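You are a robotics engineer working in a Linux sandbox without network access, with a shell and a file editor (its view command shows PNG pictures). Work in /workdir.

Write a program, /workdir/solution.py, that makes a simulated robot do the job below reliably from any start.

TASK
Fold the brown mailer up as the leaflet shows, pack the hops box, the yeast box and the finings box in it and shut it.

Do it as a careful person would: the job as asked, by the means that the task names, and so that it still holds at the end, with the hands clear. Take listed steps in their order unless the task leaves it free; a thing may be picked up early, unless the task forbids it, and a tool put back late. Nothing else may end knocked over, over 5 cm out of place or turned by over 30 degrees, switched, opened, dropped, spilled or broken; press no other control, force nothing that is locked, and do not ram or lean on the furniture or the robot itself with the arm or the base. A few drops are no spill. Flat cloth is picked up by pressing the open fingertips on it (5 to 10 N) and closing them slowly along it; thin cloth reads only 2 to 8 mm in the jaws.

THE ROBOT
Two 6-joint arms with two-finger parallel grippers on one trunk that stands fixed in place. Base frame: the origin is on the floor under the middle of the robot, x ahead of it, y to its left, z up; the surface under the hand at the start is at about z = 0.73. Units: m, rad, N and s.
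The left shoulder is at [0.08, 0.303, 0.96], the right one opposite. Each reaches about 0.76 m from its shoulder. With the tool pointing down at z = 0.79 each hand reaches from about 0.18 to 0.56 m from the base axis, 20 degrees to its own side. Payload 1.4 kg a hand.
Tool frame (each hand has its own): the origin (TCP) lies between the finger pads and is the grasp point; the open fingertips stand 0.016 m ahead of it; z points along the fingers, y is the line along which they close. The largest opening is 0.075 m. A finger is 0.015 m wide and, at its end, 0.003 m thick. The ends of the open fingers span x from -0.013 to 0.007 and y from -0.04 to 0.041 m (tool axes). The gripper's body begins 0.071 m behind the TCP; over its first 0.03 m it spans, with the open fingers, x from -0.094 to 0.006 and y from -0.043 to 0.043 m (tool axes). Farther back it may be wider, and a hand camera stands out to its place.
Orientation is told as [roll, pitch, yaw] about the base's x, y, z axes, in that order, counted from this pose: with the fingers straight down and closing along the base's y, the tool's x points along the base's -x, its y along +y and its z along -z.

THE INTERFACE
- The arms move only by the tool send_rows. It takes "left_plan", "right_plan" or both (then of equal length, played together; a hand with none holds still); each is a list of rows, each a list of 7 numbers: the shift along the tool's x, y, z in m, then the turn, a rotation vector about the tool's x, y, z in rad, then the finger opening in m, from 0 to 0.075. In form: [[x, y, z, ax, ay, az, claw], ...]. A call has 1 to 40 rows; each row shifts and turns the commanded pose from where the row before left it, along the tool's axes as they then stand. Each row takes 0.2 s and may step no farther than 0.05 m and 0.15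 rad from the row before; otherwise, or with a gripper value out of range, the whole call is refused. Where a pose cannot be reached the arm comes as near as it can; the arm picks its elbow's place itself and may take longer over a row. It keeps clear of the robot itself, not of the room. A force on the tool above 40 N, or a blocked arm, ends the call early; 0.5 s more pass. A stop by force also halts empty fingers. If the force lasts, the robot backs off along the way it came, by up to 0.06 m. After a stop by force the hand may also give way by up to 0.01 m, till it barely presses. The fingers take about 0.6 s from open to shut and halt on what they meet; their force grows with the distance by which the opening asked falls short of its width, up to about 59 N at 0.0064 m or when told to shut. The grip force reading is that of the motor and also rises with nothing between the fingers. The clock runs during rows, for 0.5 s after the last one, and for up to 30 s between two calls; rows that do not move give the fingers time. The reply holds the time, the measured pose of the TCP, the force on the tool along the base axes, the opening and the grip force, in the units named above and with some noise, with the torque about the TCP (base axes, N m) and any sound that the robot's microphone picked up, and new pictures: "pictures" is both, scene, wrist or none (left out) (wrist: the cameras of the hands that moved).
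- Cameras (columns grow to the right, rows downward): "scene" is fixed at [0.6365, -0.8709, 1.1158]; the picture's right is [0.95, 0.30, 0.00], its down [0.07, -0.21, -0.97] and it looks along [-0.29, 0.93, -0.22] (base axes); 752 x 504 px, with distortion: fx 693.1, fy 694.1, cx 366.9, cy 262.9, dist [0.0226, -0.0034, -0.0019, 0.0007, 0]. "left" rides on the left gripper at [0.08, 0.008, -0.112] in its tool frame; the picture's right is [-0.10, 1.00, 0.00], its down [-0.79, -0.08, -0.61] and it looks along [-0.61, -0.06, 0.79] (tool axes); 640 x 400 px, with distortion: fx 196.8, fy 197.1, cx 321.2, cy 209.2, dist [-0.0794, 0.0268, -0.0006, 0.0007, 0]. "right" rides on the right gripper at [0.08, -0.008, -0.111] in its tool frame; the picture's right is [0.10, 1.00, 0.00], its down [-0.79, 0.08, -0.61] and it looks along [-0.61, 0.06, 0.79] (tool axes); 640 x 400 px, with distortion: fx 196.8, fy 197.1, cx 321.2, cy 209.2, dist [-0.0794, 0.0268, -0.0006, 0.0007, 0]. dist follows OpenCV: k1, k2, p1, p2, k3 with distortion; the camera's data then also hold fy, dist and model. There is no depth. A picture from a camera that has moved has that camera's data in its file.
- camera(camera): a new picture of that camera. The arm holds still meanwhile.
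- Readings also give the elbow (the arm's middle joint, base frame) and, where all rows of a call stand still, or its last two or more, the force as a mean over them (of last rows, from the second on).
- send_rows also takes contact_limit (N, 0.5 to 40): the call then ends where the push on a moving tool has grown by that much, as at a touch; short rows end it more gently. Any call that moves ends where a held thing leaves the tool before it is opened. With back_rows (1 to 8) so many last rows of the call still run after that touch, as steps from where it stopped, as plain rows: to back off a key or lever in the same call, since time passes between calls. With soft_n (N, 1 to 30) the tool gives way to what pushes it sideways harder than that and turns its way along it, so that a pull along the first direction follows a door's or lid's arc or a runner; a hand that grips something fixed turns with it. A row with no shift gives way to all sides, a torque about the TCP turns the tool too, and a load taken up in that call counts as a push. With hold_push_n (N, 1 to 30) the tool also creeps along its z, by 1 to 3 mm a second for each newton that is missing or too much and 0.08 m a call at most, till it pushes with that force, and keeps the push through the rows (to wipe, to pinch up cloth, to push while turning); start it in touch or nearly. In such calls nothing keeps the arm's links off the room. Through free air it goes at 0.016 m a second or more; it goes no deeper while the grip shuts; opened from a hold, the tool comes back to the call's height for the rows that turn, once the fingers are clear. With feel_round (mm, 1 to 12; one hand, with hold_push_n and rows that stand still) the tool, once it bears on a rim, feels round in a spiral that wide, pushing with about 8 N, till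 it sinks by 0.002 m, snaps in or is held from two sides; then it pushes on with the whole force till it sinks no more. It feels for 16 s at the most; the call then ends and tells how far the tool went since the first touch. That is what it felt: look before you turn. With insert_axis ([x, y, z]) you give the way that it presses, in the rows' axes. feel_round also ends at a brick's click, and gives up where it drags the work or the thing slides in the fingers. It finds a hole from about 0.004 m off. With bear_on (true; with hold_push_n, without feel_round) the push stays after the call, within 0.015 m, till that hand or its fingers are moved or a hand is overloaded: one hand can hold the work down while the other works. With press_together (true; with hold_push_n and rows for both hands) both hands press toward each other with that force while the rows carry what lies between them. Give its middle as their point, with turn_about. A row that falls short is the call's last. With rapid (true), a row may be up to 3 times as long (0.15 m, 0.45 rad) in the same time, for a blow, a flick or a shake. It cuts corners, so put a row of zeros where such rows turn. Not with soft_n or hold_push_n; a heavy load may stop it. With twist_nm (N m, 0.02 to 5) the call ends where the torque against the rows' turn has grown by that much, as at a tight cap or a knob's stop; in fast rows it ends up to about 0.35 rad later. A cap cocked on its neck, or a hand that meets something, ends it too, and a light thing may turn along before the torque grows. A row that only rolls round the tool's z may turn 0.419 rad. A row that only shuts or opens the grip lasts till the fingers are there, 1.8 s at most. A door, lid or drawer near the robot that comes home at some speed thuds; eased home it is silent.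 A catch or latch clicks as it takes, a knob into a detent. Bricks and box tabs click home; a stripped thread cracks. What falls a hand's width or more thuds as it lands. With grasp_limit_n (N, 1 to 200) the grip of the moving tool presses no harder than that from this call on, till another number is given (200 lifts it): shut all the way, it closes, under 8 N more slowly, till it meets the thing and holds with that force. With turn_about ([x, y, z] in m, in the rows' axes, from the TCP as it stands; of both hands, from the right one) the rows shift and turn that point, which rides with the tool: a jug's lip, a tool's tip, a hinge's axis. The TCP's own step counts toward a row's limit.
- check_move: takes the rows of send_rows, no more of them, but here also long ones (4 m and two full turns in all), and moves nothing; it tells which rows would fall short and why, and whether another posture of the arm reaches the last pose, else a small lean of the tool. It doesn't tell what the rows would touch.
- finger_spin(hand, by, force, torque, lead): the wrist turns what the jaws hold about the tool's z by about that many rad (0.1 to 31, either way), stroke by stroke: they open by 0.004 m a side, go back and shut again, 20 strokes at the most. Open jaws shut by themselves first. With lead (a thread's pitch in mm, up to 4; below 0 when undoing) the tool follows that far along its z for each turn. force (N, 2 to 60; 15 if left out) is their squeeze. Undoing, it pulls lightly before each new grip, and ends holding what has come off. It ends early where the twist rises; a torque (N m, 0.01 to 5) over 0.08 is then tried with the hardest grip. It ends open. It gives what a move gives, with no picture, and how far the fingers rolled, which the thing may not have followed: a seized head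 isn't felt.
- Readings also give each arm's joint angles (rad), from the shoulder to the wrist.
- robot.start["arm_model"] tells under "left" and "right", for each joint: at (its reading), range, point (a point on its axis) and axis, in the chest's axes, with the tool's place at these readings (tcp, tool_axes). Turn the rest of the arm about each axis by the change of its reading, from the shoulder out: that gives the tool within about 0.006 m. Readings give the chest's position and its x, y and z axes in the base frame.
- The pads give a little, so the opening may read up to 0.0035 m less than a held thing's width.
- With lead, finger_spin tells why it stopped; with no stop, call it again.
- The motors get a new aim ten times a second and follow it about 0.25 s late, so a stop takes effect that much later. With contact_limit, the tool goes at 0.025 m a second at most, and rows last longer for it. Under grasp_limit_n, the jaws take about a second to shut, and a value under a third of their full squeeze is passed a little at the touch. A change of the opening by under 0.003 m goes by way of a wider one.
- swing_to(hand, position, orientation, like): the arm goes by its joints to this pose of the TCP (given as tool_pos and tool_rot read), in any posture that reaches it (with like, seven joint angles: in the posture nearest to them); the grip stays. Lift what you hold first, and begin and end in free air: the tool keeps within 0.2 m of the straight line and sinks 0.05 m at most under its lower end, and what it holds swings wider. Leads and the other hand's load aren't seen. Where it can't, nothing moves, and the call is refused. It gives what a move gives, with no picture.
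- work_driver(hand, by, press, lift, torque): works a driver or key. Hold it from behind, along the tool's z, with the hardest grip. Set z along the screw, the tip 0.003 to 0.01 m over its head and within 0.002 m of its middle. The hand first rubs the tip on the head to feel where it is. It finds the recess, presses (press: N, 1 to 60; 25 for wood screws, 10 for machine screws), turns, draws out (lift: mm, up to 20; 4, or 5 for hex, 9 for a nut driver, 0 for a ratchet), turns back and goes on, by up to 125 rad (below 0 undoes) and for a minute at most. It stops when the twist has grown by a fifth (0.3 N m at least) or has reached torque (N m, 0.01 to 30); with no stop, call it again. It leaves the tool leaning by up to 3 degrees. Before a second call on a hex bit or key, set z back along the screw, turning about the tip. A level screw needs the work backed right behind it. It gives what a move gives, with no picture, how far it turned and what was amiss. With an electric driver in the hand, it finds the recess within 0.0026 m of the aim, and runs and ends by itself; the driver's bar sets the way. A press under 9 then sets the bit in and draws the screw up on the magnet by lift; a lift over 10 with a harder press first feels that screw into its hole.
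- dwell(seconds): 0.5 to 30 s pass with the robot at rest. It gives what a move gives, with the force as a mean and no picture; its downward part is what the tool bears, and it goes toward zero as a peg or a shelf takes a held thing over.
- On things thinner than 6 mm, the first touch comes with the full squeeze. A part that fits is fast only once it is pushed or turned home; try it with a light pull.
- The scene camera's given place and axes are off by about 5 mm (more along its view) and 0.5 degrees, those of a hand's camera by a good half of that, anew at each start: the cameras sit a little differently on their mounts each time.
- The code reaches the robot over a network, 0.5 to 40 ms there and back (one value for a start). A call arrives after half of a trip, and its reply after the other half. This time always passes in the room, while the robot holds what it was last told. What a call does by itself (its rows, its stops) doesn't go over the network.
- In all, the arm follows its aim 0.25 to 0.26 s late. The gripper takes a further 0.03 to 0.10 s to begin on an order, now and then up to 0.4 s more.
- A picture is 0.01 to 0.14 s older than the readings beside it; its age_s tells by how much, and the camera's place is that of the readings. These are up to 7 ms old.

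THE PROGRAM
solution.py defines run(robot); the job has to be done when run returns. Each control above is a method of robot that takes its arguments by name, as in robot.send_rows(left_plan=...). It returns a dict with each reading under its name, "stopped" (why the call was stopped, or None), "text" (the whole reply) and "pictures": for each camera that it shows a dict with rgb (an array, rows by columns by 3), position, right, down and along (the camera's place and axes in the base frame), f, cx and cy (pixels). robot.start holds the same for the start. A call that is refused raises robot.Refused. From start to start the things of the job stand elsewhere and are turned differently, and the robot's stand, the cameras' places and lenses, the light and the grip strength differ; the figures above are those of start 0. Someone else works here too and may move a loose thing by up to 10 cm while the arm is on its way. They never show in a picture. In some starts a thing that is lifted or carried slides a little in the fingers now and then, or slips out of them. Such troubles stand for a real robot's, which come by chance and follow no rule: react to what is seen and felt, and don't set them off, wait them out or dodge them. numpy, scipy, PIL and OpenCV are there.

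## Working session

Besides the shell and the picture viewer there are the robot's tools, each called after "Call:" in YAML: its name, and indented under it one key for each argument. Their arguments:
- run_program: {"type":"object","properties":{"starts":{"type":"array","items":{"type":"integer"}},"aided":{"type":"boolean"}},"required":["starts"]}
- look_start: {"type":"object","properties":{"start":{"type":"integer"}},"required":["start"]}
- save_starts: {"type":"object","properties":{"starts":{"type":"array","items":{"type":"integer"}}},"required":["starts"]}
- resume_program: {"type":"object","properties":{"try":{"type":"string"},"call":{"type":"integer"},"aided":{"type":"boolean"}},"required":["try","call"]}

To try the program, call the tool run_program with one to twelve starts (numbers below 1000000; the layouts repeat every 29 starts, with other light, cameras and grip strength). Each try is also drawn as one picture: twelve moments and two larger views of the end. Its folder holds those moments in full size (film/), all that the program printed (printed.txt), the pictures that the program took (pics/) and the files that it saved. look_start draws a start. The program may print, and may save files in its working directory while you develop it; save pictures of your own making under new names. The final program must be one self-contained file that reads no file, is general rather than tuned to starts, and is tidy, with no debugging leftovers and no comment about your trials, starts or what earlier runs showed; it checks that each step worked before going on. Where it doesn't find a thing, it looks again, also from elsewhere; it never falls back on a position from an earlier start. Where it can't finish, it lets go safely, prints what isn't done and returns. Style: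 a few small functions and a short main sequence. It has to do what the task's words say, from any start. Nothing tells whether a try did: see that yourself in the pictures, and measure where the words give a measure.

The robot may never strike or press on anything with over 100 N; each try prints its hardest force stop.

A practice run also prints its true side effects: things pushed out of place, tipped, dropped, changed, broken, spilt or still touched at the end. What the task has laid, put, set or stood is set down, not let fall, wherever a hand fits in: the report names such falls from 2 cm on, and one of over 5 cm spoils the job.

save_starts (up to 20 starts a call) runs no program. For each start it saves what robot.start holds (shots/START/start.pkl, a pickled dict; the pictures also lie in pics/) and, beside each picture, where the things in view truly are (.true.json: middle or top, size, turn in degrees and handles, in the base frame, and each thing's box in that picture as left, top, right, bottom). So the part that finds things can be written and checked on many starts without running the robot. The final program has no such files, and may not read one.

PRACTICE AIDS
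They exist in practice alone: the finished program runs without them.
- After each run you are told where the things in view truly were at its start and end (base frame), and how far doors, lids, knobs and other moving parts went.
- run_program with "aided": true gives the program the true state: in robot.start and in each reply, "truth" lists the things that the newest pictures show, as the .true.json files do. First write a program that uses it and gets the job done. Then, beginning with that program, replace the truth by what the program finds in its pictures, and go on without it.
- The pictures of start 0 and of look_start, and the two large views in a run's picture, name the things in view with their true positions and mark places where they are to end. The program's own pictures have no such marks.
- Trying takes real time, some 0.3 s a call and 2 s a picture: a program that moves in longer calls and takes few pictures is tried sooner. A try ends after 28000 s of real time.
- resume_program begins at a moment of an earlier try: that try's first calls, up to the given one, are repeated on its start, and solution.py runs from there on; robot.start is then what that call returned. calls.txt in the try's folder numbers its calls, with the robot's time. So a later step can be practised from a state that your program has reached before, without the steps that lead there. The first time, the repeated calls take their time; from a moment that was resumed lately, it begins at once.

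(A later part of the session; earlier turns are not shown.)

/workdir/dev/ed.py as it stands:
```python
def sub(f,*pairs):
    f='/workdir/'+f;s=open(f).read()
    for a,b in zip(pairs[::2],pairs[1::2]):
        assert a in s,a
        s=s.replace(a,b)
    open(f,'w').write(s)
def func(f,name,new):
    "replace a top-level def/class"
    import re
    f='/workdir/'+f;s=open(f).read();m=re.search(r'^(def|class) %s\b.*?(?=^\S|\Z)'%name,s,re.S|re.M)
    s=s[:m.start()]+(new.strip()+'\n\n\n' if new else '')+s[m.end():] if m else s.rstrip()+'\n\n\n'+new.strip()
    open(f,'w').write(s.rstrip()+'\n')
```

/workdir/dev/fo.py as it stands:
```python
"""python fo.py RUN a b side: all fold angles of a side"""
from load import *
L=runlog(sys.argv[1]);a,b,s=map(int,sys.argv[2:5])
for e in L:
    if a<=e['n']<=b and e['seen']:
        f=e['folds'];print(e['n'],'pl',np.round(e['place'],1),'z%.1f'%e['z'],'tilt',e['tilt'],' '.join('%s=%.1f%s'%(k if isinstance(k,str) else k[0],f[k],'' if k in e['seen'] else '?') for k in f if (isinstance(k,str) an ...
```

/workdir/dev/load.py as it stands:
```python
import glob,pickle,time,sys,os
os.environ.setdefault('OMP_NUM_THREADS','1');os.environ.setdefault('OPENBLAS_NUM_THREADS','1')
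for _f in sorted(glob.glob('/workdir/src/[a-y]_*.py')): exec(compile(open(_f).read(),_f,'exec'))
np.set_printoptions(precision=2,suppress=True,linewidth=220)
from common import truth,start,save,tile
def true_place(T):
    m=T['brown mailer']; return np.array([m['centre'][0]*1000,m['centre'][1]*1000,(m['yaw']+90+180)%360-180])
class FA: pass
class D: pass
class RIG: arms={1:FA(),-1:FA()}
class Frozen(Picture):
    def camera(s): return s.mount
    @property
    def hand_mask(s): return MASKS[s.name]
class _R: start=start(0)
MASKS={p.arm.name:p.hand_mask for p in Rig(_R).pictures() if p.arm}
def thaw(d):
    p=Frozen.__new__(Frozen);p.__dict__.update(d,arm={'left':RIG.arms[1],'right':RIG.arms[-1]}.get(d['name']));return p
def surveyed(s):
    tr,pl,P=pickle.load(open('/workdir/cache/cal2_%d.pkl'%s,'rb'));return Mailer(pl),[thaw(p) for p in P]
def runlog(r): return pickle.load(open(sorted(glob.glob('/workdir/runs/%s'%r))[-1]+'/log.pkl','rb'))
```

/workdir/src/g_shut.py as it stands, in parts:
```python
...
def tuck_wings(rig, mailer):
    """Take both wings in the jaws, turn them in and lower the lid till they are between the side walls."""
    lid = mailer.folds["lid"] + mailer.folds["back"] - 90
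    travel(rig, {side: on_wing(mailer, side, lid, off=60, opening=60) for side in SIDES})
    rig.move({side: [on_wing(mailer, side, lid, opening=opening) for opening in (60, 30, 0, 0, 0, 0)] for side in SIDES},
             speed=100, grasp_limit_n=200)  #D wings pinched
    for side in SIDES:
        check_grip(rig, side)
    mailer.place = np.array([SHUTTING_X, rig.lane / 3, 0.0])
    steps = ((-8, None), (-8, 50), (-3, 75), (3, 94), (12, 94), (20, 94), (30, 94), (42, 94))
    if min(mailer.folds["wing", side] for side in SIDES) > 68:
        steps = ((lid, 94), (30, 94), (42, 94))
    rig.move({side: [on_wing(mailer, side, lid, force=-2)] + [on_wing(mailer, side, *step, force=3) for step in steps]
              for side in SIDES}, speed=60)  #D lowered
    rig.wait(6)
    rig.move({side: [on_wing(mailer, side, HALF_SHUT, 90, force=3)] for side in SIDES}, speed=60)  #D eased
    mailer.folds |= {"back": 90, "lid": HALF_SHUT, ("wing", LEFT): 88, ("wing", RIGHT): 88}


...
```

Call:
resume_program:
  try: "076_start51"
  call: 136
  aided: true

```text
start 51: the program ran to its end; ended at 656 s after 53 calls; force stops 0; side effects: none; picture: runs/086_start51/film.png
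truly, at the start (base frame, m): brown mailer middle [0.355, -0.037, 0.731], turned -65.0 degrees; hops box middle [0.389, 0.232, 0.738], turned -90.0 degrees; brown mailer inside top [0.358, -0.035, 0.733], turned -65.0 degrees; yeast box middle [0.677, -0.275, 0.738], turned 59.0 degrees; finings box middle [0.557, -0.277, 0.738], turned 79.0 degrees; brown mailer left outer wall middle [0.298, 0.084, 0.731], turned to 0.0 degrees (shut 90.0, open 0.0); brown mailer right front ear middle [0.321, -0.188, 0.731], turned to -0.0 degrees (shut 90.0, open 0.0); brown mailer left wall top middle [0.282, 0.118, 0.731], turned to 0.0 degrees (shut 90.0, open 0.0); brown mailer left inner wall middle [0.266, 0.152, 0.731], turned to 0.0 degrees (shut 90.0, open 0.0); brown mailer left back ear middle [0.388, 0.114, 0.731], turned to 0.0 degrees (shut 90.0, open 0.0); brown mailer right wall top middle [0.427, -0.191, 0.731], turned to 0.0 degrees (shut 90.0, open 0.0); brown mailer right outer wall middle [0.411, -0.157, 0.731], turned to 0.0 degrees (shut 90.0, open 0.0); brown mailer right inner wall middle [0.443, -0.225, 0.731], turned to 0.0 degrees (shut 90.0, open 0.0); brown mailer left front ear middle [0.217, 0.034, 0.731], turned to -0.0 degrees (shut 90.0, open 0.0); brown mailer front wall middle [0.268, -0.078, 0.731], turned to 0.0 degrees (shut 90.0, open 0.0); brown mailer back wall middle [0.442, 0.004, 0.731], turned to -0.0 degrees (shut 90.0, open 0.0)
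truly, at the end (base frame, m): hops box middle [0.633, 0.241, 0.738], turned -7.0 degrees; yeast box middle [0.654, -0.257, 0.738], turned 8.0 degrees; finings box middle [0.557, -0.277, 0.738], turned 79.0 degrees; brown mailer left wall top middle [0.376, 0.097, 0.801], turned to 80.1 degrees (shut 90.0, open 0.0); brown mailer right wall top middle [0.4, -0.092, 0.801], turned to 79.9 degrees (shut 90.0, open 0.0); brown mailer left front ear middle [0.34, 0.092, 0.766], turned to 89.5 degrees (shut 90.0, open 0.0); brown mailer left outer wall middle [0.375, 0.1, 0.766], turned to 89.7 degrees (shut 90.0, open 0.0); brown mailer left inner wall middle [0.376, 0.093, 0.768], turned to 99.2 degrees (shut 90.0, open 0.0); brown mailer right outer wall middle [0.4, -0.095, 0.766], turned to 89.7 degrees (shut 90.0, open 0.0); brown mailer right inner wall middle [0.4, -0.088, 0.768], turned to 99.5 degrees (shut 90.0, open 0.0); brown mailer lid middle [0.388, 0.002, 0.798], turned to 90.9 degrees (shut 90.0, open 0.0); brown mailer front wall middle [0.325, -0.006, 0.766], turned to 86.8 degrees (shut 90.0, open 0.0); brown mailer tuck flap middle [0.329, -0.005, 0.765], turned to 88.7 degrees (shut 90.0, open 0.0); brown mailer back wall middle [0.448, 0.01, 0.766], turned to 91.1 degrees (shut 90.0, open 0.0); folded green t-shirt middle [0.407, -0.595, 0.759], turned -89.0 degrees; folded green t-shirt middle [0.403, -0.593, 0.739], turned -91.0 degrees
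truly, parts that move: brown mailer left outer wall turns from 90 (shut) to 0 (open) degrees: 0 at the start, 0 to 90.4 on the way, 89.7 at the end; brown mailer right front ear turns from 90 (shut) to 0 (open) degrees: -0 at the start, -0 to 92.6 on the way, 89.6 at the end; brown mailer left wall top turns from 90 (shut) to 0 (open) degrees: 0 at the start, 0 to 97.6 on the way, 80.1 at the end; brown mailer left inner wall turns from 90 (shut) to 0 (open) degrees: 0 at the start, 0 to 111.4 on the way, 99.2 at the end; brown mailer left back ear turns from 90 (shut) to 0 (open) degrees: 0 at the start, 0 to 90.4 on the way, 89.6 at the end; brown mailer right wall top turns from 90 (shut) to 0 (open) degrees: 0 at the start, 0 to 98.9 on the way, 79.9 at the end; brown mailer right outer wall turns from 90 (shut) to 0 (open) degrees: 0 at the start, 0 to 90.3 on the way, 89.7 at the end; brown mailer right inner wall turns from 90 (shut) to 0 (open) degrees: 0 at the start, 0 to 110.4 on the way, 99.5 at the end
```

```bash
cd /workdir && W=170 ./nt 086_start51; cat runs/086_start51/printed.txt
```

```text
137 look t472 0.73 [362 1 -1] err [-1 -2 -1] BA 86(-3) LI -0(+5) FR 89
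138 upright m [1 2 1] tilt 1 FR=89 BA=90 LI=-7 lo=50 lt=39 li=64
140 raised l e[-2 2 -6] w75 F8 g0 m [1 0 1] FR=89 BA=91 LI=-7 lt=39 li=64
141 flattened l e[ 0 2 -3] w43 F14 g6 m [ 1 -2 1] FR=89 BA=90 LI=-7 lt=76 li=65
143 rolled l e[ 4 -2 1] w30 F6 g0 m [ 0 -3 1] FR=88 BA=90 LI=-7 lt=75 li=84
144 squeezed l e[-1 1 -3] w8 F8 g38 m [-4 0 1] tilt 1 FR=88 BA=91 LI=-6 lt=69 li=111
146 # heard: click, click
146 stroked l e[-1 3 5] w9 F31 g24 m [-3 0 1] FR=88 BA=90 LI=-7 lt=80 li=100
147 released l e[ 6 -3 1] w30 F3 g0 m [-3 0 1] FR=88 BA=90 LI=-7 lt=80 li=99
149 look t512 0.77 [362 -1 0] err [1 0 0] BA 88 LI -6 FR 88 lo 92(+3) lt 93(+13) li 90(-9)
152 lid held m [-2 -1 1] tilt 1 FR=88 BA=90 LI=-8 lt=80 li=99
153 look t525 0.69 [366 0 1] err [3 1 0] BA 90 LI -8 FR 89
159 look t542 0.70 [369 1 1] err [2 3 0] BA 89 LI -6 FR 89 ro 28
160 upright m [-2 -3 0] BA=90 LI=-8 lt=80 li=99
162 raised r e[0 0 0] w48 F4 g0 m [-2 -3 0] FR=87 BA=90 LI=-8 rt=76 ri=11
163 rolled r e[ 4 -4 1] w29 F4 g1 m [-2 -2 0] FR=87 BA=90 LI=-8 lt=80 rt=99 ri=60
164 squeezed r e[ 0 -2 -3] w9 F8 g38 m [-5 -2 -1] tilt 1 FR=87 BA=90 LI=-8 rt=70 ri=110
166 # heard: click, click
166 stroked r e[ 1 -4 4] w10 F23 g17 m [-5 -3 0] FR=87 BA=90 LI=-8 rt=80 ri=100
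167 released r e[5 2 0] w30 F4 g0 m [-5 -3 0] FR=87 LI=-9 lt=80 rt=80 ri=100
169 look t570 0.74 [368 3 -1] err [ 0 0 -1] BA 86 LI -3 FR 88 ro 89 rt 127(+47) ri 52(-47)
171 wings pinched r e[ 1 0 -1] w2 F5 g53 m [-6 1 -1] tilt 1 LI=-11 lt=80 li=99 lw=11 rt=80 ri=100 rw=9
172 lowered r e[ 1 -4 -2] w2 F9 g53 m [-2 0 0] FR=87 LI=42 lt=80 li=99 lw=91 rt=80 ri=100 rw=91
174 eased r e[ 1 -2 -1] w2 F5 g53 m [-1 2 0] LI=33 lt=80 li=99 lw=87 rt=80 ri=100 rw=87
175 left wing r e[ 4 -2 1] w20 F5 g0 m [-3 0 -1] tilt 1 FR=87 LI=33 lt=80 li=99 lw=89 rt=80 rw=87
177 wing held r e[ 1 -1 -2] w61 F5 g15 m [-2 -1 -1] tilt 2 LI=33 lt=80 li=99 lw=89 rt=80 ri=100 rw=87
178 left wing l e[3 1 0] w20 F4 g0 r e[ 0 -3 -5] w61 F5 g16 m [-3 -2 -1] tilt 1 FR=87 BA=90 LI=32 lt=80 lw=87 rt=80 ri=100 rw=87
180 tuck l e[4 0 1] w38 F9 g1 r e[ 0 -4 -8] w60 F2 g16 m [-5 -3 1] BA=90 LI=33 TU=144 lt=80 li=99 lw=87 rt=80 ri=100 rw=87
183 alone l e[ 2 -2 0] w38 F2 g2 r e[ 4 0 -1] w74 F4 g0 m [ 2 -5 5] FR=87 BA=90 LI=31 TU=136 lt=80 li=99 lw=87 rt=80 rw=87
184 lid l e[ 6 -3 4] w43 F6 g4 m [-2 -4 5] FR=87 BA=91 LI=65 TU=129 lt=80 li=99 lw=89 rt=80 rw=89
186 pressed l e[12 -3 2] w70 F6 g0 m [-10 -4 7] FR=87 BA=91 LI=90 TU=89 lt=80 li=99 lw=89 rt=80 rw=89
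188 free l e[ 2 -1 -1] w70 F4 g0 m [-11 -3 7] FR=87 BA=91 LI=91 TU=89 lt=80 li=99 lw=89 rt=80 rw=89
189 look t655 0.84 [389 -3 7] BA 91 LI 100(+10) FR 89 TU 83(-6) lw 85 rw 84
```

```bash
cd /workdir/dev && python - <<'E'
from ed import *
sub('src/g_shut.py','(3, 94), (12, 94), (20, 94), (30, 94), (42, 94))','(3, 96), (12, 96), (20, 96), (30, 96), (42, 95))','((lid, 94), (30, 94), (42, 94))','((lid, 96), (30, 96), (42, 95))','HALF_SHUT, 90, force=3','HALF_SHUT, 91, force=3')
E
cd .. && ./mk x21
```

```text
(no output)
```

Call:
run_program:
  starts: [54,55,56,57,32,42]
  aided: true

```text
start 54: the program ran to its end; ended at 696 s after 215 calls; force stops 0; side effects: none; picture: runs/087_start54/film.png
truly, at the start (base frame, m): brown mailer middle [0.327, -0.071, 0.731], turned -103.0 degrees; hops box middle [0.598, 0.168, 0.738], turned -180.0 degrees; brown mailer inside top [0.331, -0.072, 0.733], turned -103.0 degrees; yeast box middle [0.416, -0.31, 0.738], turned 50.0 degrees; finings box middle [0.575, -0.309, 0.738], turned -86.0 degrees; brown mailer left front ear middle [0.263, 0.07, 0.731], turned to -0.0 degrees (shut 90.0, open 0.0); brown mailer left outer wall middle [0.358, 0.058, 0.731], turned to 0.0 degrees (shut 90.0, open 0.0); brown mailer front wall middle [0.234, -0.049, 0.731], turned to 0.0 degrees (shut 90.0, open 0.0); brown mailer left wall top middle [0.367, 0.095, 0.731], turned to 0.0 degrees (shut 90.0, open 0.0); brown mailer left inner wall middle [0.375, 0.132, 0.731], turned to 0.0 degrees (shut 90.0, open 0.0); brown mailer left back ear middle [0.448, 0.026, 0.731], turned to 0.0 degrees (shut 90.0, open 0.0); brown mailer back wall middle [0.42, -0.093, 0.731], turned to -0.0 degrees (shut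 90.0, open 0.0); brown mailer right outer wall middle [0.296, -0.2, 0.731], turned to 0.0 degrees (shut 90.0, open 0.0); brown mailer right wall top middle [0.287, -0.237, 0.731], turned to 0.0 degrees (shut 90.0, open 0.0); brown mailer right back ear middle [0.39, -0.212, 0.731], turned to 0.0 degrees (shut 90.0, open 0.0); brown mailer right inner wall middle [0.278, -0.273, 0.731], turned to 0.0 degrees (shut 90.0, open 0.0)
truly, at the end (base frame, m): brown mailer middle [0.405, -0.002, 0.731], turned -84.0 degrees; brown mailer left wall top middle [0.395, 0.093, 0.801], turned to 80.0 degrees (shut 90.0, open 0.0); brown mailer right wall top middle [0.415, -0.096, 0.801], turned to 79.9 degrees (shut 90.0, open 0.0); brown mailer left outer wall middle [0.395, 0.096, 0.766], turned to 89.7 degrees (shut 90.0, open 0.0); brown mailer left inner wall middle [0.395, 0.089, 0.768], turned to 99.3 degrees (shut 90.0, open 0.0); brown mailer right outer wall middle [0.416, -0.1, 0.766], turned to 89.7 degrees (shut 90.0, open 0.0); brown mailer right inner wall middle [0.415, -0.093, 0.768], turned to 99.5 degrees (shut 90.0, open 0.0); brown mailer lid middle [0.405, -0.002, 0.798], turned to 91.1 degrees (shut 90.0, open 0.0); brown mailer front wall middle [0.344, -0.008, 0.766], turned to 89.2 degrees (shut 90.0, open 0.0); folded green t-shirt middle [0.407, -0.545, 0.759], turned -89.0 degrees; folded green t-shirt middle [0.403, -0.543, 0.739], turned -91.0 degrees
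truly, parts that move: brown mailer left front ear turns from 90 (shut) to 0 (open) degrees: -0 at the start, -42.8 to 160.4 on the way, 89.9 at the end; brown mailer left outer wall turns from 90 (shut) to 0 (open) degrees: 0 at the start, 0 to 90.3 on the way, 89.7 at the end; brown mailer front wall turns from 90 (shut) to 0 (open) degrees: 0 at the start, 0 to 152 on the way, 89.2 at the end; brown mailer left wall top turns from 90 (shut) to 0 (open) degrees: 0 at the start, 0 to 98.4 on the way, 80 at the end; brown mailer left inner wall turns from 90 (shut) to 0 (open) degrees: 0 at the start, 0 to 111.3 on the way, 99.3 at the end; brown mailer left back ear turns from 90 (shut) to 0 (open) degrees: 0 at the start, -5.8 to 156.6 on the way, 89.6 at the end; brown mailer back wall turns from 90 (shut) to 0 (open) degrees: -0 at the start, -0 to 96.8 on the way, 91.1 at the end; brown mailer right outer wall turns from 90 (shut) to 0 (open) degrees: 0 at the start, -0.4 to 90.4 on the way, 89.7 at the end
The mailer is folded, packed and shut.

start 55: the program ran to its end; ended at 712 s after 218 calls; force stops 0; side effects: none; picture: runs/087_start55/film.png
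truly, at the start (base frame, m): brown mailer middle [0.257, -0.061, 0.731], turned -90.0 degrees; hops box middle [0.479, 0.191, 0.738], turned 154.0 degrees; brown mailer inside top [0.261, -0.061, 0.733], turned -90.0 degrees; yeast box middle [0.428, -0.315, 0.738], turned -104.0 degrees; finings box middle [0.525, -0.294, 0.738], turned 127.0 degrees; brown mailer left back ear middle [0.351, 0.062, 0.731], turned to 0.0 degrees (shut 90.0, open 0.0); brown mailer left outer wall middle [0.256, 0.072, 0.731], turned to 0.0 degrees (shut 90.0, open 0.0); brown mailer left wall top middle [0.256, 0.11, 0.731], turned to 0.0 degrees (shut 90.0, open 0.0); brown mailer left inner wall middle [0.255, 0.147, 0.731], turned to 0.0 degrees (shut 90.0, open 0.0); brown mailer left lid wing middle [0.447, 0.053, 0.731], turned to 0.0 degrees (shut 90.0, open 0.0); brown mailer back wall middle [0.353, -0.06, 0.731], turned to -0.0 degrees (shut 90.0, open 0.0); brown mailer right inner wall middle [0.258, -0.269, 0.731], turned to 0.0 degrees (shut 90.0, open 0.0); brown mailer right wall top middle [0.258, -0.232, 0.731], turned to 0.0 degrees (shut 90.0, open 0.0); brown mailer right outer wall middle [0.258, -0.194, 0.731], turned to 0.0 degrees (shut 90.0, open 0.0); brown mailer left front ear middle [0.161, 0.061, 0.731], turned to -0.0 degrees (shut 90.0, open 0.0); brown mailer right back ear middle [0.352, -0.183, 0.731], turned to 0.0 degrees (shut 90.0, open 0.0)
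truly, at the end (base frame, m): brown mailer middle [0.396, -0.005, 0.731], turned -85.0 degrees; brown mailer left wall top middle [0.388, 0.09, 0.801], turned to 80.2 degrees (shut 90.0, open 0.0); brown mailer right wall top middle [0.404, -0.099, 0.801], turned to 79.7 degrees (shut 90.0, open 0.0); brown mailer left outer wall middle [0.388, 0.094, 0.766], turned to 89.7 degrees (shut 90.0, open 0.0); brown mailer left inner wall middle [0.388, 0.087, 0.768], turned to 99.2 degrees (shut 90.0, open 0.0); brown mailer right outer wall middle [0.405, -0.103, 0.766], turned to 89.7 degrees (shut 90.0, open 0.0); brown mailer right inner wall middle [0.404, -0.096, 0.768], turned to 99.6 degrees (shut 90.0, open 0.0); brown mailer lid middle [0.396, -0.004, 0.798], turned to 91.1 degrees (shut 90.0, open 0.0); brown mailer front wall middle [0.334, -0.01, 0.766], turned to 89.2 degrees (shut 90.0, open 0.0); brown mailer back wall middle [0.457, 0.001, 0.766], turned to 91.1 degrees (shut 90.0, open 0.0); folded green t-shirt middle [0.358, -0.545, 0.759], turned -89.0 degrees; folded green t-shirt middle [0.353, -0.543, 0.739], turned -91.0 degrees; leaflet middle [0.702, 0.002, 0.863], turned -87.0 degrees
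truly, parts that move: brown mailer left back ear turns from 90 (shut) to 0 (open) degrees: 0 at the start, -4.5 to 154.8 on the way, 89.6 at the end; brown mailer left outer wall turns from 90 (shut) to 0 (open) degrees: 0 at the start, 0 to 90.3 on the way, 89.7 at the end; brown mailer left wall top turns from 90 (shut) to 0 (open) degrees: 0 at the start, 0 to 98.4 on the way, 80.2 at the end; brown mailer left inner wall turns from 90 (shut) to 0 (open) degrees: 0 at the start, 0 to 111.8 on the way, 99.2 at the end; brown mailer left lid wing turns from 90 (shut) to 0 (open) degrees: 0 at the start, -15.2 to 94.4 on the way, 89.1 at the end; brown mailer back wall turns from 90 (shut) to 0 (open) degrees: -0 at the start, -0 to 92.2 on the way, 91.1 at the end; brown mailer right inner wall turns from 90 (shut) to 0 (open) degrees: 0 at the start, 0 to 111.3 on the way, 99.6 at the end; brown mailer right wall top turns from 90 (shut) to 0 (open) degrees: 0 at the start, -0.8 to 98.9 on the way, 79.7 at the end
The mailer is folded, packed and shut.

start 56: the program ran to its end; ended at 687 s after 212 calls; force stops 0; side effects: none; picture: runs/087_start56/film.png
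truly, at the start (base frame, m): brown mailer middle [0.282, -0.068, 0.731], turned -87.0 degrees; hops box middle [0.493, 0.188, 0.738], turned 73.0 degrees; brown mailer inside top [0.286, -0.068, 0.733], turned -87.0 degrees; yeast box middle [0.421, -0.29, 0.738], turned -52.0 degrees; finings box middle [0.535, -0.259, 0.738], turned -158.0 degrees; brown mailer left outer wall middle [0.274, 0.065, 0.731], turned to 0.0 degrees (shut 90.0, open 0.0); brown mailer right wall top middle [0.291, -0.239, 0.731], turned to 0.0 degrees (shut 90.0, open 0.0); brown mailer right outer wall middle [0.289, -0.201, 0.731], turned to 0.0 degrees (shut 90.0, open 0.0); brown mailer right inner wall middle [0.293, -0.276, 0.731], turned to 0.0 degrees (shut 90.0, open 0.0); brown mailer left wall top middle [0.272, 0.102, 0.731], turned to 0.0 degrees (shut 90.0, open 0.0); brown mailer right back ear middle [0.383, -0.185, 0.731], turned to 0.0 degrees (shut 90.0, open 0.0); brown mailer left front ear middle [0.18, 0.049, 0.731], turned to -0.0 degrees (shut 90.0, open 0.0); brown mailer left back ear middle [0.369, 0.06, 0.731], turned to 0.0 degrees (shut 90.0, open 0.0); brown mailer left inner wall middle [0.27, 0.14, 0.731], turned to 0.0 degrees (shut 90.0, open 0.0); brown mailer right front ear middle [0.194, -0.196, 0.731], turned to -0.0 degrees (shut 90.0, open 0.0); brown mailer front wall middle [0.186, -0.073, 0.731], turned to 0.0 degrees (shut 90.0, open 0.0)
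truly, at the end (base frame, m): brown mailer middle [0.369, 0.005, 0.731], turned -90.0 degrees; hops box middle [0.612, 0.23, 0.738], turned -7.0 degrees; brown mailer inside top [0.373, 0.005, 0.733], turned -90.0 degrees; yeast box middle [0.398, -0.383, 0.738], turned -15.0 degrees; finings box middle [0.535, -0.259, 0.738], turned -158.0 degrees; brown mailer left wall top middle [0.369, 0.146, 0.789], turned to 39.7 degrees (shut 90.0, open 0.0); brown mailer left inner wall middle [0.369, 0.114, 0.803], turned to 70.2 degrees (shut 90.0, open 0.0); brown mailer left front ear middle [0.334, 0.1, 0.765], turned to 89.7 degrees (shut 90.0, open 0.0); brown mailer right front ear middle [0.334, -0.089, 0.765], turned to 91.9 degrees (shut 90.0, open 0.0); brown mailer left outer wall middle [0.369, 0.125, 0.759], turned to 51.5 degrees (shut 90.0, open 0.0); brown mailer right lid wing middle [0.47, -0.108, 0.854], turned to 0.7 degrees (shut 90.0, open 0.0); brown mailer left lid wing middle [0.472, 0.118, 0.854], turned to -1.9 degrees (shut 90.0, open 0.0); brown mailer right inner wall middle [0.368, -0.203, 0.733], turned to 0.4 degrees (shut 90.0, open 0.0); brown mailer right wall top middle [0.368, -0.166, 0.732], turned to 0.6 degrees (shut 90.0, open 0.0); brown mailer right outer wall middle [0.368, -0.128, 0.732], turned to 0.2 degrees (shut 90.0, open 0.0); brown mailer left back ear middle [0.411, 0.1, 0.77], turned to 89.5 degrees (shut 90.0, open 0.0)
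truly, parts that move: brown mailer left outer wall turns from 90 (shut) to 0 (open) degrees: 0 at the start, 0 to 90.4 on the way, 51.5 at the end; brown mailer right wall top turns from 90 (shut) to 0 (open) degrees: 0 at the start, -0.6 to 0.8 on the way, 0.6 at the end; brown mailer right outer wall turns from 90 (shut) to 0 (open) degrees: 0 at the start, -0.6 to 6.6 on the way, 0.2 at the end; brown mailer right inner wall turns from 90 (shut) to 0 (open) degrees: 0 at the start, 0 to 0.7 on the way, 0.4 at the end; brown mailer left wall top turns from 90 (shut) to 0 (open) degrees: 0 at the start, 0 to 70.1 on the way, 39.7 at the end; brown mailer right back ear turns from 90 (shut) to 0 (open) degrees: 0 at the start, -4.5 to 151.7 on the way, 88.5 at the end; brown mailer left front ear turns from 90 (shut) to 0 (open) degrees: -0 at the start, -40.7 to 159.8 on the way, 89.7 at the end; brown mailer left back ear turns from 90 (shut) to 0 (open) degrees: 0 at the start, -4.5 to 158.1 on the way, 89.5 at the end
Stopped because a side wall does not lock. Not done: folding the mailer, packing the hops box, packing the finings box, packing the yeast box, shutting it.

start 57: the program ran to its end; ended at 648 s after 193 calls; force stops 0; side effects: none; picture: runs/087_start57/film.png
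truly, at the start (base frame, m): brown mailer middle [0.299, 0.046, 0.731], turned -84.0 degrees; hops box middle [0.534, 0.337, 0.738], turned 8.0 degrees; brown mailer inside top [0.303, 0.046, 0.733], turned -84.0 degrees; yeast box middle [0.512, -0.163, 0.738], turned 92.0 degrees; finings box middle [0.636, -0.174, 0.738], turned -158.0 degrees; brown mailer left back ear middle [0.38, 0.178, 0.731], turned to 0.0 degrees (shut 90.0, open 0.0); brown mailer left outer wall middle [0.284, 0.178, 0.731], turned to 0.0 degrees (shut 90.0, open 0.0); brown mailer left wall top middle [0.28, 0.216, 0.731], turned to 0.0 degrees (shut 90.0, open 0.0); brown mailer left inner wall middle [0.276, 0.253, 0.731], turned to 0.0 degrees (shut 90.0, open 0.0); brown mailer left lid wing middle [0.476, 0.179, 0.731], turned to 0.0 degrees (shut 90.0, open 0.0); folded green t-shirt middle [0.407, -0.445, 0.759], turned -89.0 degrees; brown mailer back wall middle [0.394, 0.056, 0.731], turned to -0.0 degrees (shut 90.0, open 0.0); folded green t-shirt middle [0.403, -0.443, 0.739], turned -91.0 degrees; brown mailer left front ear middle [0.191, 0.157, 0.731], turned to -0.0 degrees (shut 90.0, open 0.0); brown mailer lid middle [0.488, 0.067, 0.731], turned to -0.0 degrees (shut 90.0, open 0.0); brown mailer front wall middle [0.204, 0.035, 0.731], turned to 0.0 degrees (shut 90.0, open 0.0)
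truly, at the end (base frame, m): brown mailer left wall top middle [0.387, 0.111, 0.801], turned to 80.2 degrees (shut 90.0, open 0.0); brown mailer right wall top middle [0.404, -0.079, 0.801], turned to 79.6 degrees (shut 90.0, open 0.0); brown mailer left outer wall middle [0.387, 0.114, 0.766], turned to 89.7 degrees (shut 90.0, open 0.0); brown mailer left inner wall middle [0.388, 0.107, 0.768], turned to 99.1 degrees (shut 90.0, open 0.0); brown mailer right outer wall middle [0.405, -0.082, 0.766], turned to 89.7 degrees (shut 90.0, open 0.0); brown mailer right inner wall middle [0.404, -0.075, 0.768], turned to 99.7 degrees (shut 90.0, open 0.0); brown mailer lid middle [0.396, 0.016, 0.798], turned to 91.1 degrees (shut 90.0, open 0.0); brown mailer front wall middle [0.334, 0.01, 0.766], turned to 89.2 degrees (shut 90.0, open 0.0); brown mailer back wall middle [0.457, 0.021, 0.766], turned to 91.1 degrees (shut 90.0, open 0.0); folded green t-shirt middle [0.407, -0.445, 0.759], turned -89.0 degrees; folded green t-shirt middle [0.403, -0.443, 0.739], turned -91.0 degrees
truly, parts that move: brown mailer left back ear turns from 90 (shut) to 0 (open) degrees: 0 at the start, -4.9 to 155.1 on the way, 89.6 at the end; brown mailer left outer wall turns from 90 (shut) to 0 (open) degrees: 0 at the start, -0.5 to 90.4 on the way, 89.7 at the end; brown mailer left wall top turns from 90 (shut) to 0 (open) degrees: 0 at the start, 0 to 98.7 on the way, 80.2 at the end; brown mailer left inner wall turns from 90 (shut) to 0 (open) degrees: 0 at the start, -0.1 to 111.3 on the way, 99.1 at the end; brown mailer left lid wing turns from 90 (shut) to 0 (open) degrees: 0 at the start, -15.8 to 92.4 on the way, 89.1 at the end; brown mailer back wall turns from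 90 (shut) to 0 (open) degrees: -0 at the start, -0 to 93 on the way, 91.1 at the end; brown mailer left front ear turns from 90 (shut) to 0 (open) degrees: -0 at the start, -44.4 to 160.9 on the way, 90 at the end; brown mailer lid turns from 90 (shut) to 0 (open) degrees: -0 at the start, -32.1 to 91.1 on the way, 91.1 at the end
The mailer is folded, packed and shut.

start 32: the program ran to its end; ended at 761 s after 227 calls; force stops 0; side effects: none; picture: runs/087_start32/film.png
truly, at the start (base frame, m): brown mailer middle [0.289, -0.109, 0.731], turned -91.0 degrees; hops box middle [0.313, 0.207, 0.738], turned 43.0 degrees; brown mailer inside top [0.293, -0.109, 0.733], turned -91.0 degrees; yeast box middle [0.392, -0.338, 0.738], turned 120.0 degrees; finings box middle [0.542, -0.362, 0.738], turned -2.0 degrees; brown mailer left outer wall middle [0.292, 0.024, 0.731], turned to 0.0 degrees (shut 90.0, open 0.0); brown mailer left wall top middle [0.293, 0.062, 0.731], turned to 0.0 degrees (shut 90.0, open 0.0); brown mailer left inner wall middle [0.294, 0.099, 0.731], turned to 0.0 degrees (shut 90.0, open 0.0); brown mailer left front ear middle [0.198, 0.016, 0.731], turned to -0.0 degrees (shut 90.0, open 0.0); brown mailer left back ear middle [0.387, 0.011, 0.731], turned to 0.0 degrees (shut 90.0, open 0.0); brown mailer front wall middle [0.193, -0.107, 0.731], turned to 0.0 degrees (shut 90.0, open 0.0); brown mailer back wall middle [0.385, -0.112, 0.731], turned to -0.0 degrees (shut 90.0, open 0.0); brown mailer right wall top middle [0.285, -0.28, 0.731], turned to 0.0 degrees (shut 90.0, open 0.0); brown mailer right outer wall middle [0.286, -0.242, 0.731], turned to 0.0 degrees (shut 90.0, open 0.0); brown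 mailer right inner wall middle [0.284, -0.317, 0.731], turned to 0.0 degrees (shut 90.0, open 0.0); brown mailer right back ear middle [0.381, -0.234, 0.731], turned to 0.0 degrees (shut 90.0, open 0.0)
truly, at the end (base frame, m): brown mailer middle [0.403, 0.0, 0.731], turned -86.0 degrees; brown mailer left wall top middle [0.396, 0.095, 0.801], turned to 79.6 degrees (shut 90.0, open 0.0); brown mailer right wall top middle [0.411, -0.095, 0.801], turned to 80.1 degrees (shut 90.0, open 0.0); brown mailer left outer wall middle [0.396, 0.099, 0.766], turned to 89.7 degrees (shut 90.0, open 0.0); brown mailer left inner wall middle [0.396, 0.091, 0.768], turned to 99.7 degrees (shut 90.0, open 0.0); brown mailer right outer wall middle [0.411, -0.098, 0.766], turned to 89.7 degrees (shut 90.0, open 0.0); brown mailer right inner wall middle [0.41, -0.091, 0.768], turned to 99.2 degrees (shut 90.0, open 0.0); brown mailer lid middle [0.405, 0.0, 0.798], turned to 92.0 degrees (shut 90.0, open 0.0); brown mailer front wall middle [0.342, -0.004, 0.766], turned to 89.2 degrees (shut 90.0, open 0.0); leaflet middle [0.713, -0.055, 0.863], turned -90.0 degrees; folded green t-shirt middle [0.357, -0.595, 0.759], turned -89.0 degrees; folded green t-shirt middle [0.353, -0.593, 0.739], turned -91.0 degrees
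truly, parts that move: brown mailer left outer wall turns from 90 (shut) to 0 (open) degrees: 0 at the start, -0.2 to 90.3 on the way, 89.7 at the end; brown mailer left wall top turns from 90 (shut) to 0 (open) degrees: 0 at the start, 0 to 93.3 on the way, 79.6 at the end; brown mailer left inner wall turns from 90 (shut) to 0 (open) degrees: 0 at the start, 0 to 111.2 on the way, 99.7 at the end; brown mailer left front ear turns from 90 (shut) to 0 (open) degrees: -0 at the start, -38.3 to 160.1 on the way, 89.8 at the end; brown mailer left back ear turns from 90 (shut) to 0 (open) degrees: 0 at the start, -4.6 to 157.1 on the way, 89.6 at the end; brown mailer front wall turns from 90 (shut) to 0 (open) degrees: 0 at the start, 0 to 150.9 on the way, 89.2 at the end; brown mailer back wall turns from 90 (shut) to 0 (open) degrees: -0 at the start, -0 to 91.3 on the way, 91.1 at the end; brown mailer right wall top turns from 90 (shut) to 0 (open) degrees: 0 at the start, -0.6 to 91.9 on the way, 80.1 at the end
Stopped because the lid does not stay shut. Not done: shutting it.

start 42: the program ran to its end; ended at 762 s after 232 calls; force stops 0; side effects: none; picture: runs/087_start42/film.png
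truly, at the start (base frame, m): brown mailer middle [0.347, 0.104, 0.731], turned -77.0 degrees; hops box middle [0.53, 0.355, 0.738], turned 111.0 degrees; brown mailer inside top [0.351, 0.105, 0.733], turned -77.0 degrees; yeast box middle [0.409, -0.23, 0.738], turned 51.0 degrees; finings box middle [0.592, -0.108, 0.738], turned 67.0 degrees; brown mailer right front ear middle [0.282, -0.036, 0.731], turned to -0.0 degrees (shut 90.0, open 0.0); brown mailer right wall top middle [0.385, -0.063, 0.731], turned to 0.0 degrees (shut 90.0, open 0.0); brown mailer right inner wall middle [0.393, -0.099, 0.731], turned to 0.0 degrees (shut 90.0, open 0.0); brown mailer right outer wall middle [0.377, -0.026, 0.731], turned to 0.0 degrees (shut 90.0, open 0.0); brown mailer left outer wall middle [0.318, 0.234, 0.731], turned to 0.0 degrees (shut 90.0, open 0.0); brown mailer left wall top middle [0.31, 0.271, 0.731], turned to 0.0 degrees (shut 90.0, open 0.0); brown mailer left back ear middle [0.413, 0.244, 0.731], turned to 0.0 degrees (shut 90.0, open 0.0); brown mailer left inner wall middle [0.302, 0.307, 0.731], turned to 0.0 degrees (shut 90.0, open 0.0); brown mailer left front ear middle [0.228, 0.203, 0.731], turned to -0.0 degrees (shut 90.0, open 0.0); brown mailer back wall middle [0.441, 0.125, 0.731], turned to -0.0 degrees (shut 90.0, open 0.0); brown mailer right back ear middle [0.467, 0.005, 0.731], turned to 0.0 degrees (shut 90.0, open 0.0)
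truly, at the end (base frame, m): brown mailer middle [0.392, -0.002, 0.731], turned -84.0 degrees; brown mailer left wall top middle [0.381, 0.093, 0.801], turned to 79.6 degrees (shut 90.0, open 0.0); brown mailer right wall top middle [0.402, -0.097, 0.801], turned to 80.1 degrees (shut 90.0, open 0.0); brown mailer left outer wall middle [0.381, 0.096, 0.766], turned to 89.7 degrees (shut 90.0, open 0.0); brown mailer left inner wall middle [0.382, 0.089, 0.768], turned to 99.7 degrees (shut 90.0, open 0.0); brown mailer right outer wall middle [0.403, -0.1, 0.766], turned to 89.7 degrees (shut 90.0, open 0.0); brown mailer right inner wall middle [0.402, -0.093, 0.768], turned to 99.3 degrees (shut 90.0, open 0.0); brown mailer lid middle [0.392, -0.002, 0.798], turned to 91.1 degrees (shut 90.0, open 0.0); brown mailer front wall middle [0.33, -0.009, 0.766], turned to 89.1 degrees (shut 90.0, open 0.0); folded green t-shirt middle [0.407, -0.495, 0.759], turned -89.0 degrees; folded green t-shirt middle [0.403, -0.493, 0.739], turned -91.0 degrees
truly, parts that move: brown mailer right front ear turns from 90 (shut) to 0 (open) degrees: -0 at the start, -32.4 to 155.7 on the way, 89.6 at the end; brown mailer right wall top turns from 90 (shut) to 0 (open) degrees: 0 at the start, -0.6 to 99 on the way, 80.1 at the end; brown mailer right inner wall turns from 90 (shut) to 0 (open) degrees: 0 at the start, 0 to 111.7 on the way, 99.3 at the end; brown mailer right outer wall turns from 90 (shut) to 0 (open) degrees: 0 at the start, -0.7 to 90.4 on the way, 89.7 at the end; brown mailer left outer wall turns from 90 (shut) to 0 (open) degrees: 0 at the start, 0 to 90.4 on the way, 89.7 at the end; brown mailer left wall top turns from 90 (shut) to 0 (open) degrees: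 0 at the start, 0 to 98.9 on the way, 79.6 at the end; brown mailer left back ear turns from 90 (shut) to 0 (open) degrees: 0 at the start, -7.3 to 157.8 on the way, 89.6 at the end; brown mailer left inner wall turns from 90 (shut) to 0 (open) degrees: 0 at the start, -0.1 to 111.1 on the way, 99.7 at the end
The mailer is folded, packed and shut.
```

```bash
cd /workdir; W=150 ./nt 087_start56 | sed -n '/upright/,$p' | grep -v "lid held" | head -34; echo; W=170 ./nt 087_start32 | sed -n '/wings pinched/,$p' | sed 's/[lr][ti]=[0-9]* *//g'; for s in 54 55 57 32 42; do echo $s $(W=170 ./nt 087_start$s | grep -E "raised|rolled|squeezed|stroked" | sed -E 's/^[0-9]+ (..)[a-z]* ([lr]) .*(\2t=[0-9]+( \2i=[0-9]+)?).*/\1 \3;/' | cut -c1-24); done; cd dev;  python fo.py 087_start56 135 165 1
```

```text
153 upright m [-1 0 0] FR=89 BA=91 LI=-11 lo=26
155 raised l e[-3 -2 0] w49 F6 g0 m [-1 0 0] FR=89 BA=92 LI=-11 lt=66 li=20
156 rolled l e[0 1 0] w30 F6 g1 m [-1 0 0] FR=89 BA=91 LI=-11 lt=70
157 squeezed l e[-4 1 -2] w8 F8 g38 m [-5 0 0] tilt 1 FR=89 BA=91 LI=-10 lt=66 li=113
159 stroked l e[-6 4 6] w9 F36 g37 m [-5 0 0] FR=89 BA=91 LI=-11 lt=67 li=113
160 released l e[ 4 -6 2] w30 F3 g0 m [-7 1 0] FR=89 BA=89 LI=-9 lo=52 lt=38 li=66
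162 look t521 0.78 [364 13 0] err [1 0 0] BA 75 LI -7 FR 89 lo 50 lt 1(-37) li 103(+38)
166 look t534 0.74 [367 4 -1] err [ 0 0 -1] BA 90(-3) LI -6(+4) FR 89
167 upright m [0 0 1] FR=89 BA=92 LI=-11 lt=38 li=65
169 raised l e[-3 3 -4] w75 F6 g0 m [ 0 -1 1] FR=89 BA=92 LI=-10 lt=36 li=65
170 flattened l e[-2 1 -1] w43 F16 g6 m [ 0 -3 1] FR=89 BA=91 LI=-10 lt=65 li=66
172 rolled l e[ 4 -4 3] w30 F3 g1 m [ 2 -6 2] FR=89 BA=91 LI=-9 lt=58 li=100
173 squeezed l e[-3 -1 -2] w8 F9 g40 m [-2 -3 2] tilt 1 FR=89 BA=91 LI=-9 lt=63 li=117
175 stroked l e[-1 0 5] w9 F23 g20 m [-2 -2 1] FR=89 BA=91 LI=-10 lt=64 li=116
176 released l e[ 4 -5 1] w30 F2 g0 m [-3 -2 2] FR=89 BA=91 LI=-9 lo=52 lt=39 li=69
178 look t573 0.77 [365 3 0] err [0 1 0] BA 75 LI -7 FR 89 lo 55(+4) lt -8(-47) li 113(+44)
182 look t587 0.70 [366 3 -1] err [ 0 0 -1] BA 89(-3) LI -5(+5) FR 89
183 upright m [0 0 1] tilt 1 FR=89 BA=92 LI=-10 lt=39 li=69
185 raised l e[-2 2 -3] w75 F6 g1 m [ 1 -2 1] tilt 1 FR=89 BA=92 LI=-10 lt=38 li=69
186 flattened l e[-2 0 -1] w43 F15 g6 m [ 1 -5 1] FR=89 BA=91 LI=-10 lt=65 li=68
188 rolled l e[ 4 -4 4] w30 F6 g1 m [ 0 -6 2] FR=89 BA=91 LI=-10 lt=57 li=101
189 squeezed l e[-1 -2 -1] w8 F9 g40 m [-2 -4 2] tilt 1 FR=89 BA=91 LI=-9 lt=62 li=118
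191 stroked l e[ 0 -1 6] w9 F19 g16 m [-1 -3 1] FR=89 BA=91 LI=-10 lt=63 li=117
192 released l e[ 4 -7 4] w30 F2 g0 m [-2 -3 1] FR=89 BA=91 LI=-10 lo=52 lt=39 li=70
194 look t626 0.76 [365 2 0] err [1 1 0] BA 74 LI -6 FR 89 lo 56(+5) lt -8(-47) li 113(+43)
198 look t640 0.73 [364 5 -1] err [0 3 0] BA 90 LI -6(+4) FR 88
199 upright m [ 0 -3 0] FR=89 BA=92 LI=-10 lt=39 li=70
201 raised l e[-4 0 -3] w75 F7 g0 m [ 0 -4 0] FR=89 BA=92 LI=-10 lt=38 li=70
202 flattened l e[-2 -1 -2] w43 F11 g6 m [ 0 -6 0] FR=89 BA=91 LI=-9 lt=65 li=71
204 rolled l e[ 4 -5 4] w30 F6 g1 m [ 0 -7 0] FR=89 BA=90 LI=-8 lt=57 li=100
205 squeezed l e[-3 -2 -1] w8 F9 g38 m [-4 -3 0] tilt 1 FR=88 BA=90 LI=-8 lt=62 li=117
207 stroked l e[-1 -1 6] w9 F25 g21 m [-4 -3 0] FR=88 BA=90 LI=-9 lt=64 li=116
208 released l e[ 3 -6 1] w30 F2 g0 m [-5 -3 0] FR=88 BA=90 LI=-8 lo=52 lt=40 li=70
210 look t679 0.77 [360 2 -1] err [0 0 0] BA 75 LI -7 FR 88 lo 50 lt 21(-19) li 90(+20)

197 wings pinched r e[1 1 1] w2 F4 g51 m [-4 -1 0] LI=-12 lw=10 rw=10
198 lowered r e[-1 -5 0] w2 F7 g51 m [-1 0 -1] FR=90 LI=42 lw=94 rw=92
200 eased r e[-1 -3 0] w2 F5 g51 m [ 1 1 -1] FR=90 LI=33 lw=90 rw=88
201 left wing r e[0 1 2] w20 F5 g0 m [-3 2 -4] FR=90 LI=33 lw=94 rw=87
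203 wing held r e[-3 -1 -3] w61 F8 g20 m [ 0 0 -3] tilt 1 FR=90 LI=33 lw=92 rw=87
204 left wing l e[1 1 2] w20 F5 g0 r e[-4 -2 -6] w61 F4 g19 m [-2 0 -2] FR=90 BA=91 LI=32 lw=87 rw=88
206 tuck l e[3 0 2] w35 F9 g2 r e[-2 -3 -7] w61 F3 g19 m [ 1 0 -2] FR=90 LI=33 TU=136 lw=87 rw=87
209 alone l e[ 2 -3 1] w38 F2 g2 r e[-1 1 0] w75 F5 g0 m [ 6 -2 2] FR=90 BA=91 LI=32 TU=132 lw=87 rw=87
210 lid l e[ 2 -3 1] w45 F6 g3 m [ 2 -1 3] FR=90 BA=91 LI=68 TU=117 lw=89 rw=89
212 pressed l e[ 9 -1 1] w70 F7 g1 m [ 0 -1 3] FR=89 BA=91 LI=91 TU=88 lw=89 rw=89
214 free l e[ 0 -1 -2] w70 F3 g0 m [ 0 -1 3] FR=89 BA=91 LI=91 TU=88 lw=89 rw=89
215 look t709 0.81 [399 1 4] err [-2 2 1] BA 90 LI 88(-3) FR 89 TU 85 lw 18 rw 68
217 pressed l e[-4 6 1] w70 F20 g0 m [ 2 -2 -1] FR=89 LI=91 
219 free l e[-1 1 -3] w70 F4 g0 m [ 2 -2 -1] FR=89 LI=91 
220 look t731 0.84 [399 1 4] err [-1 2 1] BA 90 LI 88(-3) FR 89 TU 85 lw 21 rw 67
222 pressed l e[-3 5 1] w70 F24 g0 m [ 1 -2 -1] FR=89 LI=92 
224 free l e[ 3 0 -2] w70 F3 g0 m [ 1 -3 -1] FR=89 LI=92 
225 look t753 0.82 [399 0 4] err [-1 2 1] BA 89 LI 94 FR 89 TU 83 lw 13 rw 74
54 ra lt=76 li=13; ro lt=98 li=56; sq lt=69 li=111; st lt=80 li=100; ra rt=76 ri=12; ro rt=99 ri=58; sq rt=69 ri=111; st rt=80 ri=101;
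55 ra lt=70 li=20; ro lt=98 li=59; sq lt=68 li=112; st lt=80 li=100; ra rt=75 ri=12; ro rt=99 ri=59; sq rt=69 ri=111; st rt=80 ri=101;
57 ra lt=74 li=14; ro lt=99 li=60; sq lt=69 li=111; st lt=80 li=100; ra rt=74 ri=12; ro rt=98 ri=58; sq rt=68 ri=112; st rt=80 ri=101;
32 ra lt=73 li=12; 127 rolled l e[1 1 0] w3 sq lt=69 li=111; st lt=80 li=101; ra rt=77 ri=12; 147 rolled r e[ 0 -4 2] sq rt=68 ri=112; st rt=80 ri=100;
42 ra lt=68 li=23; ro lt=99 li=59; sq lt=69 li=111; st lt=80 li=100; ra rt=74 ri=12; ro rt=99 ri=58; sq rt=68 ri=112; st rt=80 ri=100;
136 pl [367.5  -3.6   0.9] z0.0 tilt 0 base=0.0? front=83.0 back=66.5 lid=-12.2? front ear=159.4 back ear=92.2 outer=0.1 top=0.3 inner=-0.0?
139 pl [367.5  -3.6   0.9] z0.0 tilt 0 base=0.0? front=83.0? back=66.5? lid=-12.2? front ear=90.4 back ear=92.2 outer=0.1 top=0.3 inner=-0.0
142 pl [365.5   9.4  -0.1] z1.0 tilt 0 base=0.0? front=82.2 back=91.7 lid=-11.0 front ear=90.4 back ear=92.2? outer=0.1? top=0.3? inner=-0.0?
143 pl [365.5   9.4  -0.1] z1.0 tilt 0 base=0.0? front=82.2 back=92.0 lid=-11.4 front ear=90.4 back ear=92.2? outer=0.1? top=0.3? inner=-0.0?
149 pl [368.5   8.4  -0.1] z0.0 tilt 0 base=0.0? front=82.2? back=92.2 lid=-10.8 front ear=90.4? back ear=92.2? outer=0.1? top=1.3 inner=1.3
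152 pl [368.5   9.4  -0.1] z0.0 tilt 0 base=0.0? front=89.3 back=92.2 lid=-10.8 front ear=90.4 back ear=92.0 outer=26.5 top=1.3? inner=1.3?
153 pl [368.5   9.4  -0.1] z0.0 tilt 0 base=0.0? front=89.3 back=91.4 lid=-11.0 front ear=90.4 back ear=92.0 outer=26.5 top=1.3? inner=1.3?
155 pl [368.5   9.4  -0.1] z0.0 tilt 0 base=0.0? front=89.3 back=91.5 lid=-11.2 front ear=90.3 back ear=92.0 outer=90.3 top=66.5 inner=19.8
156 pl [368.5   9.4  -0.1] z0.0 tilt 0 base=0.0? front=89.3 back=91.2 lid=-10.8 front ear=90.3 back ear=90.5 outer=88.6 top=70.1 inner=88.8
157 pl [364.5   9.4  -0.1] z2.0 tilt 1 base=0.0? front=89.3 back=91.1 lid=-10.3 front ear=89.8 back ear=89.8 outer=90.2 top=66.5 inner=113.4
159 pl [364.5   9.4  -0.1] z0.0 tilt 0 base=0.0? front=89.3 back=91.0 lid=-11.3 front ear=89.9 back ear=89.9 outer=90.3 top=67.0 inner=112.9
160 pl [362.5  10.4  -0.1] z1.0 tilt 0 base=0.0? front=89.3 back=88.9 lid=-9.4 front ear=89.9 back ear=89.5 outer=52.1 top=38.3 inner=66.1
162 pl [362.5  12.4  -0.1] z0.0 tilt 0 base=0.0? front=89.3? back=88.9? lid=-9.4? front ear=89.9 back ear=89.5 outer=50.9 top=38.2 inner=65.6
165 pl [366.5   3.4  -0.1] z1.0 tilt 0 base=0.0? front=89.1 back=92.2 lid=-9.8 front ear=89.9? back ear=89.5? outer=50.9? top=38.0 inner=65.3
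```

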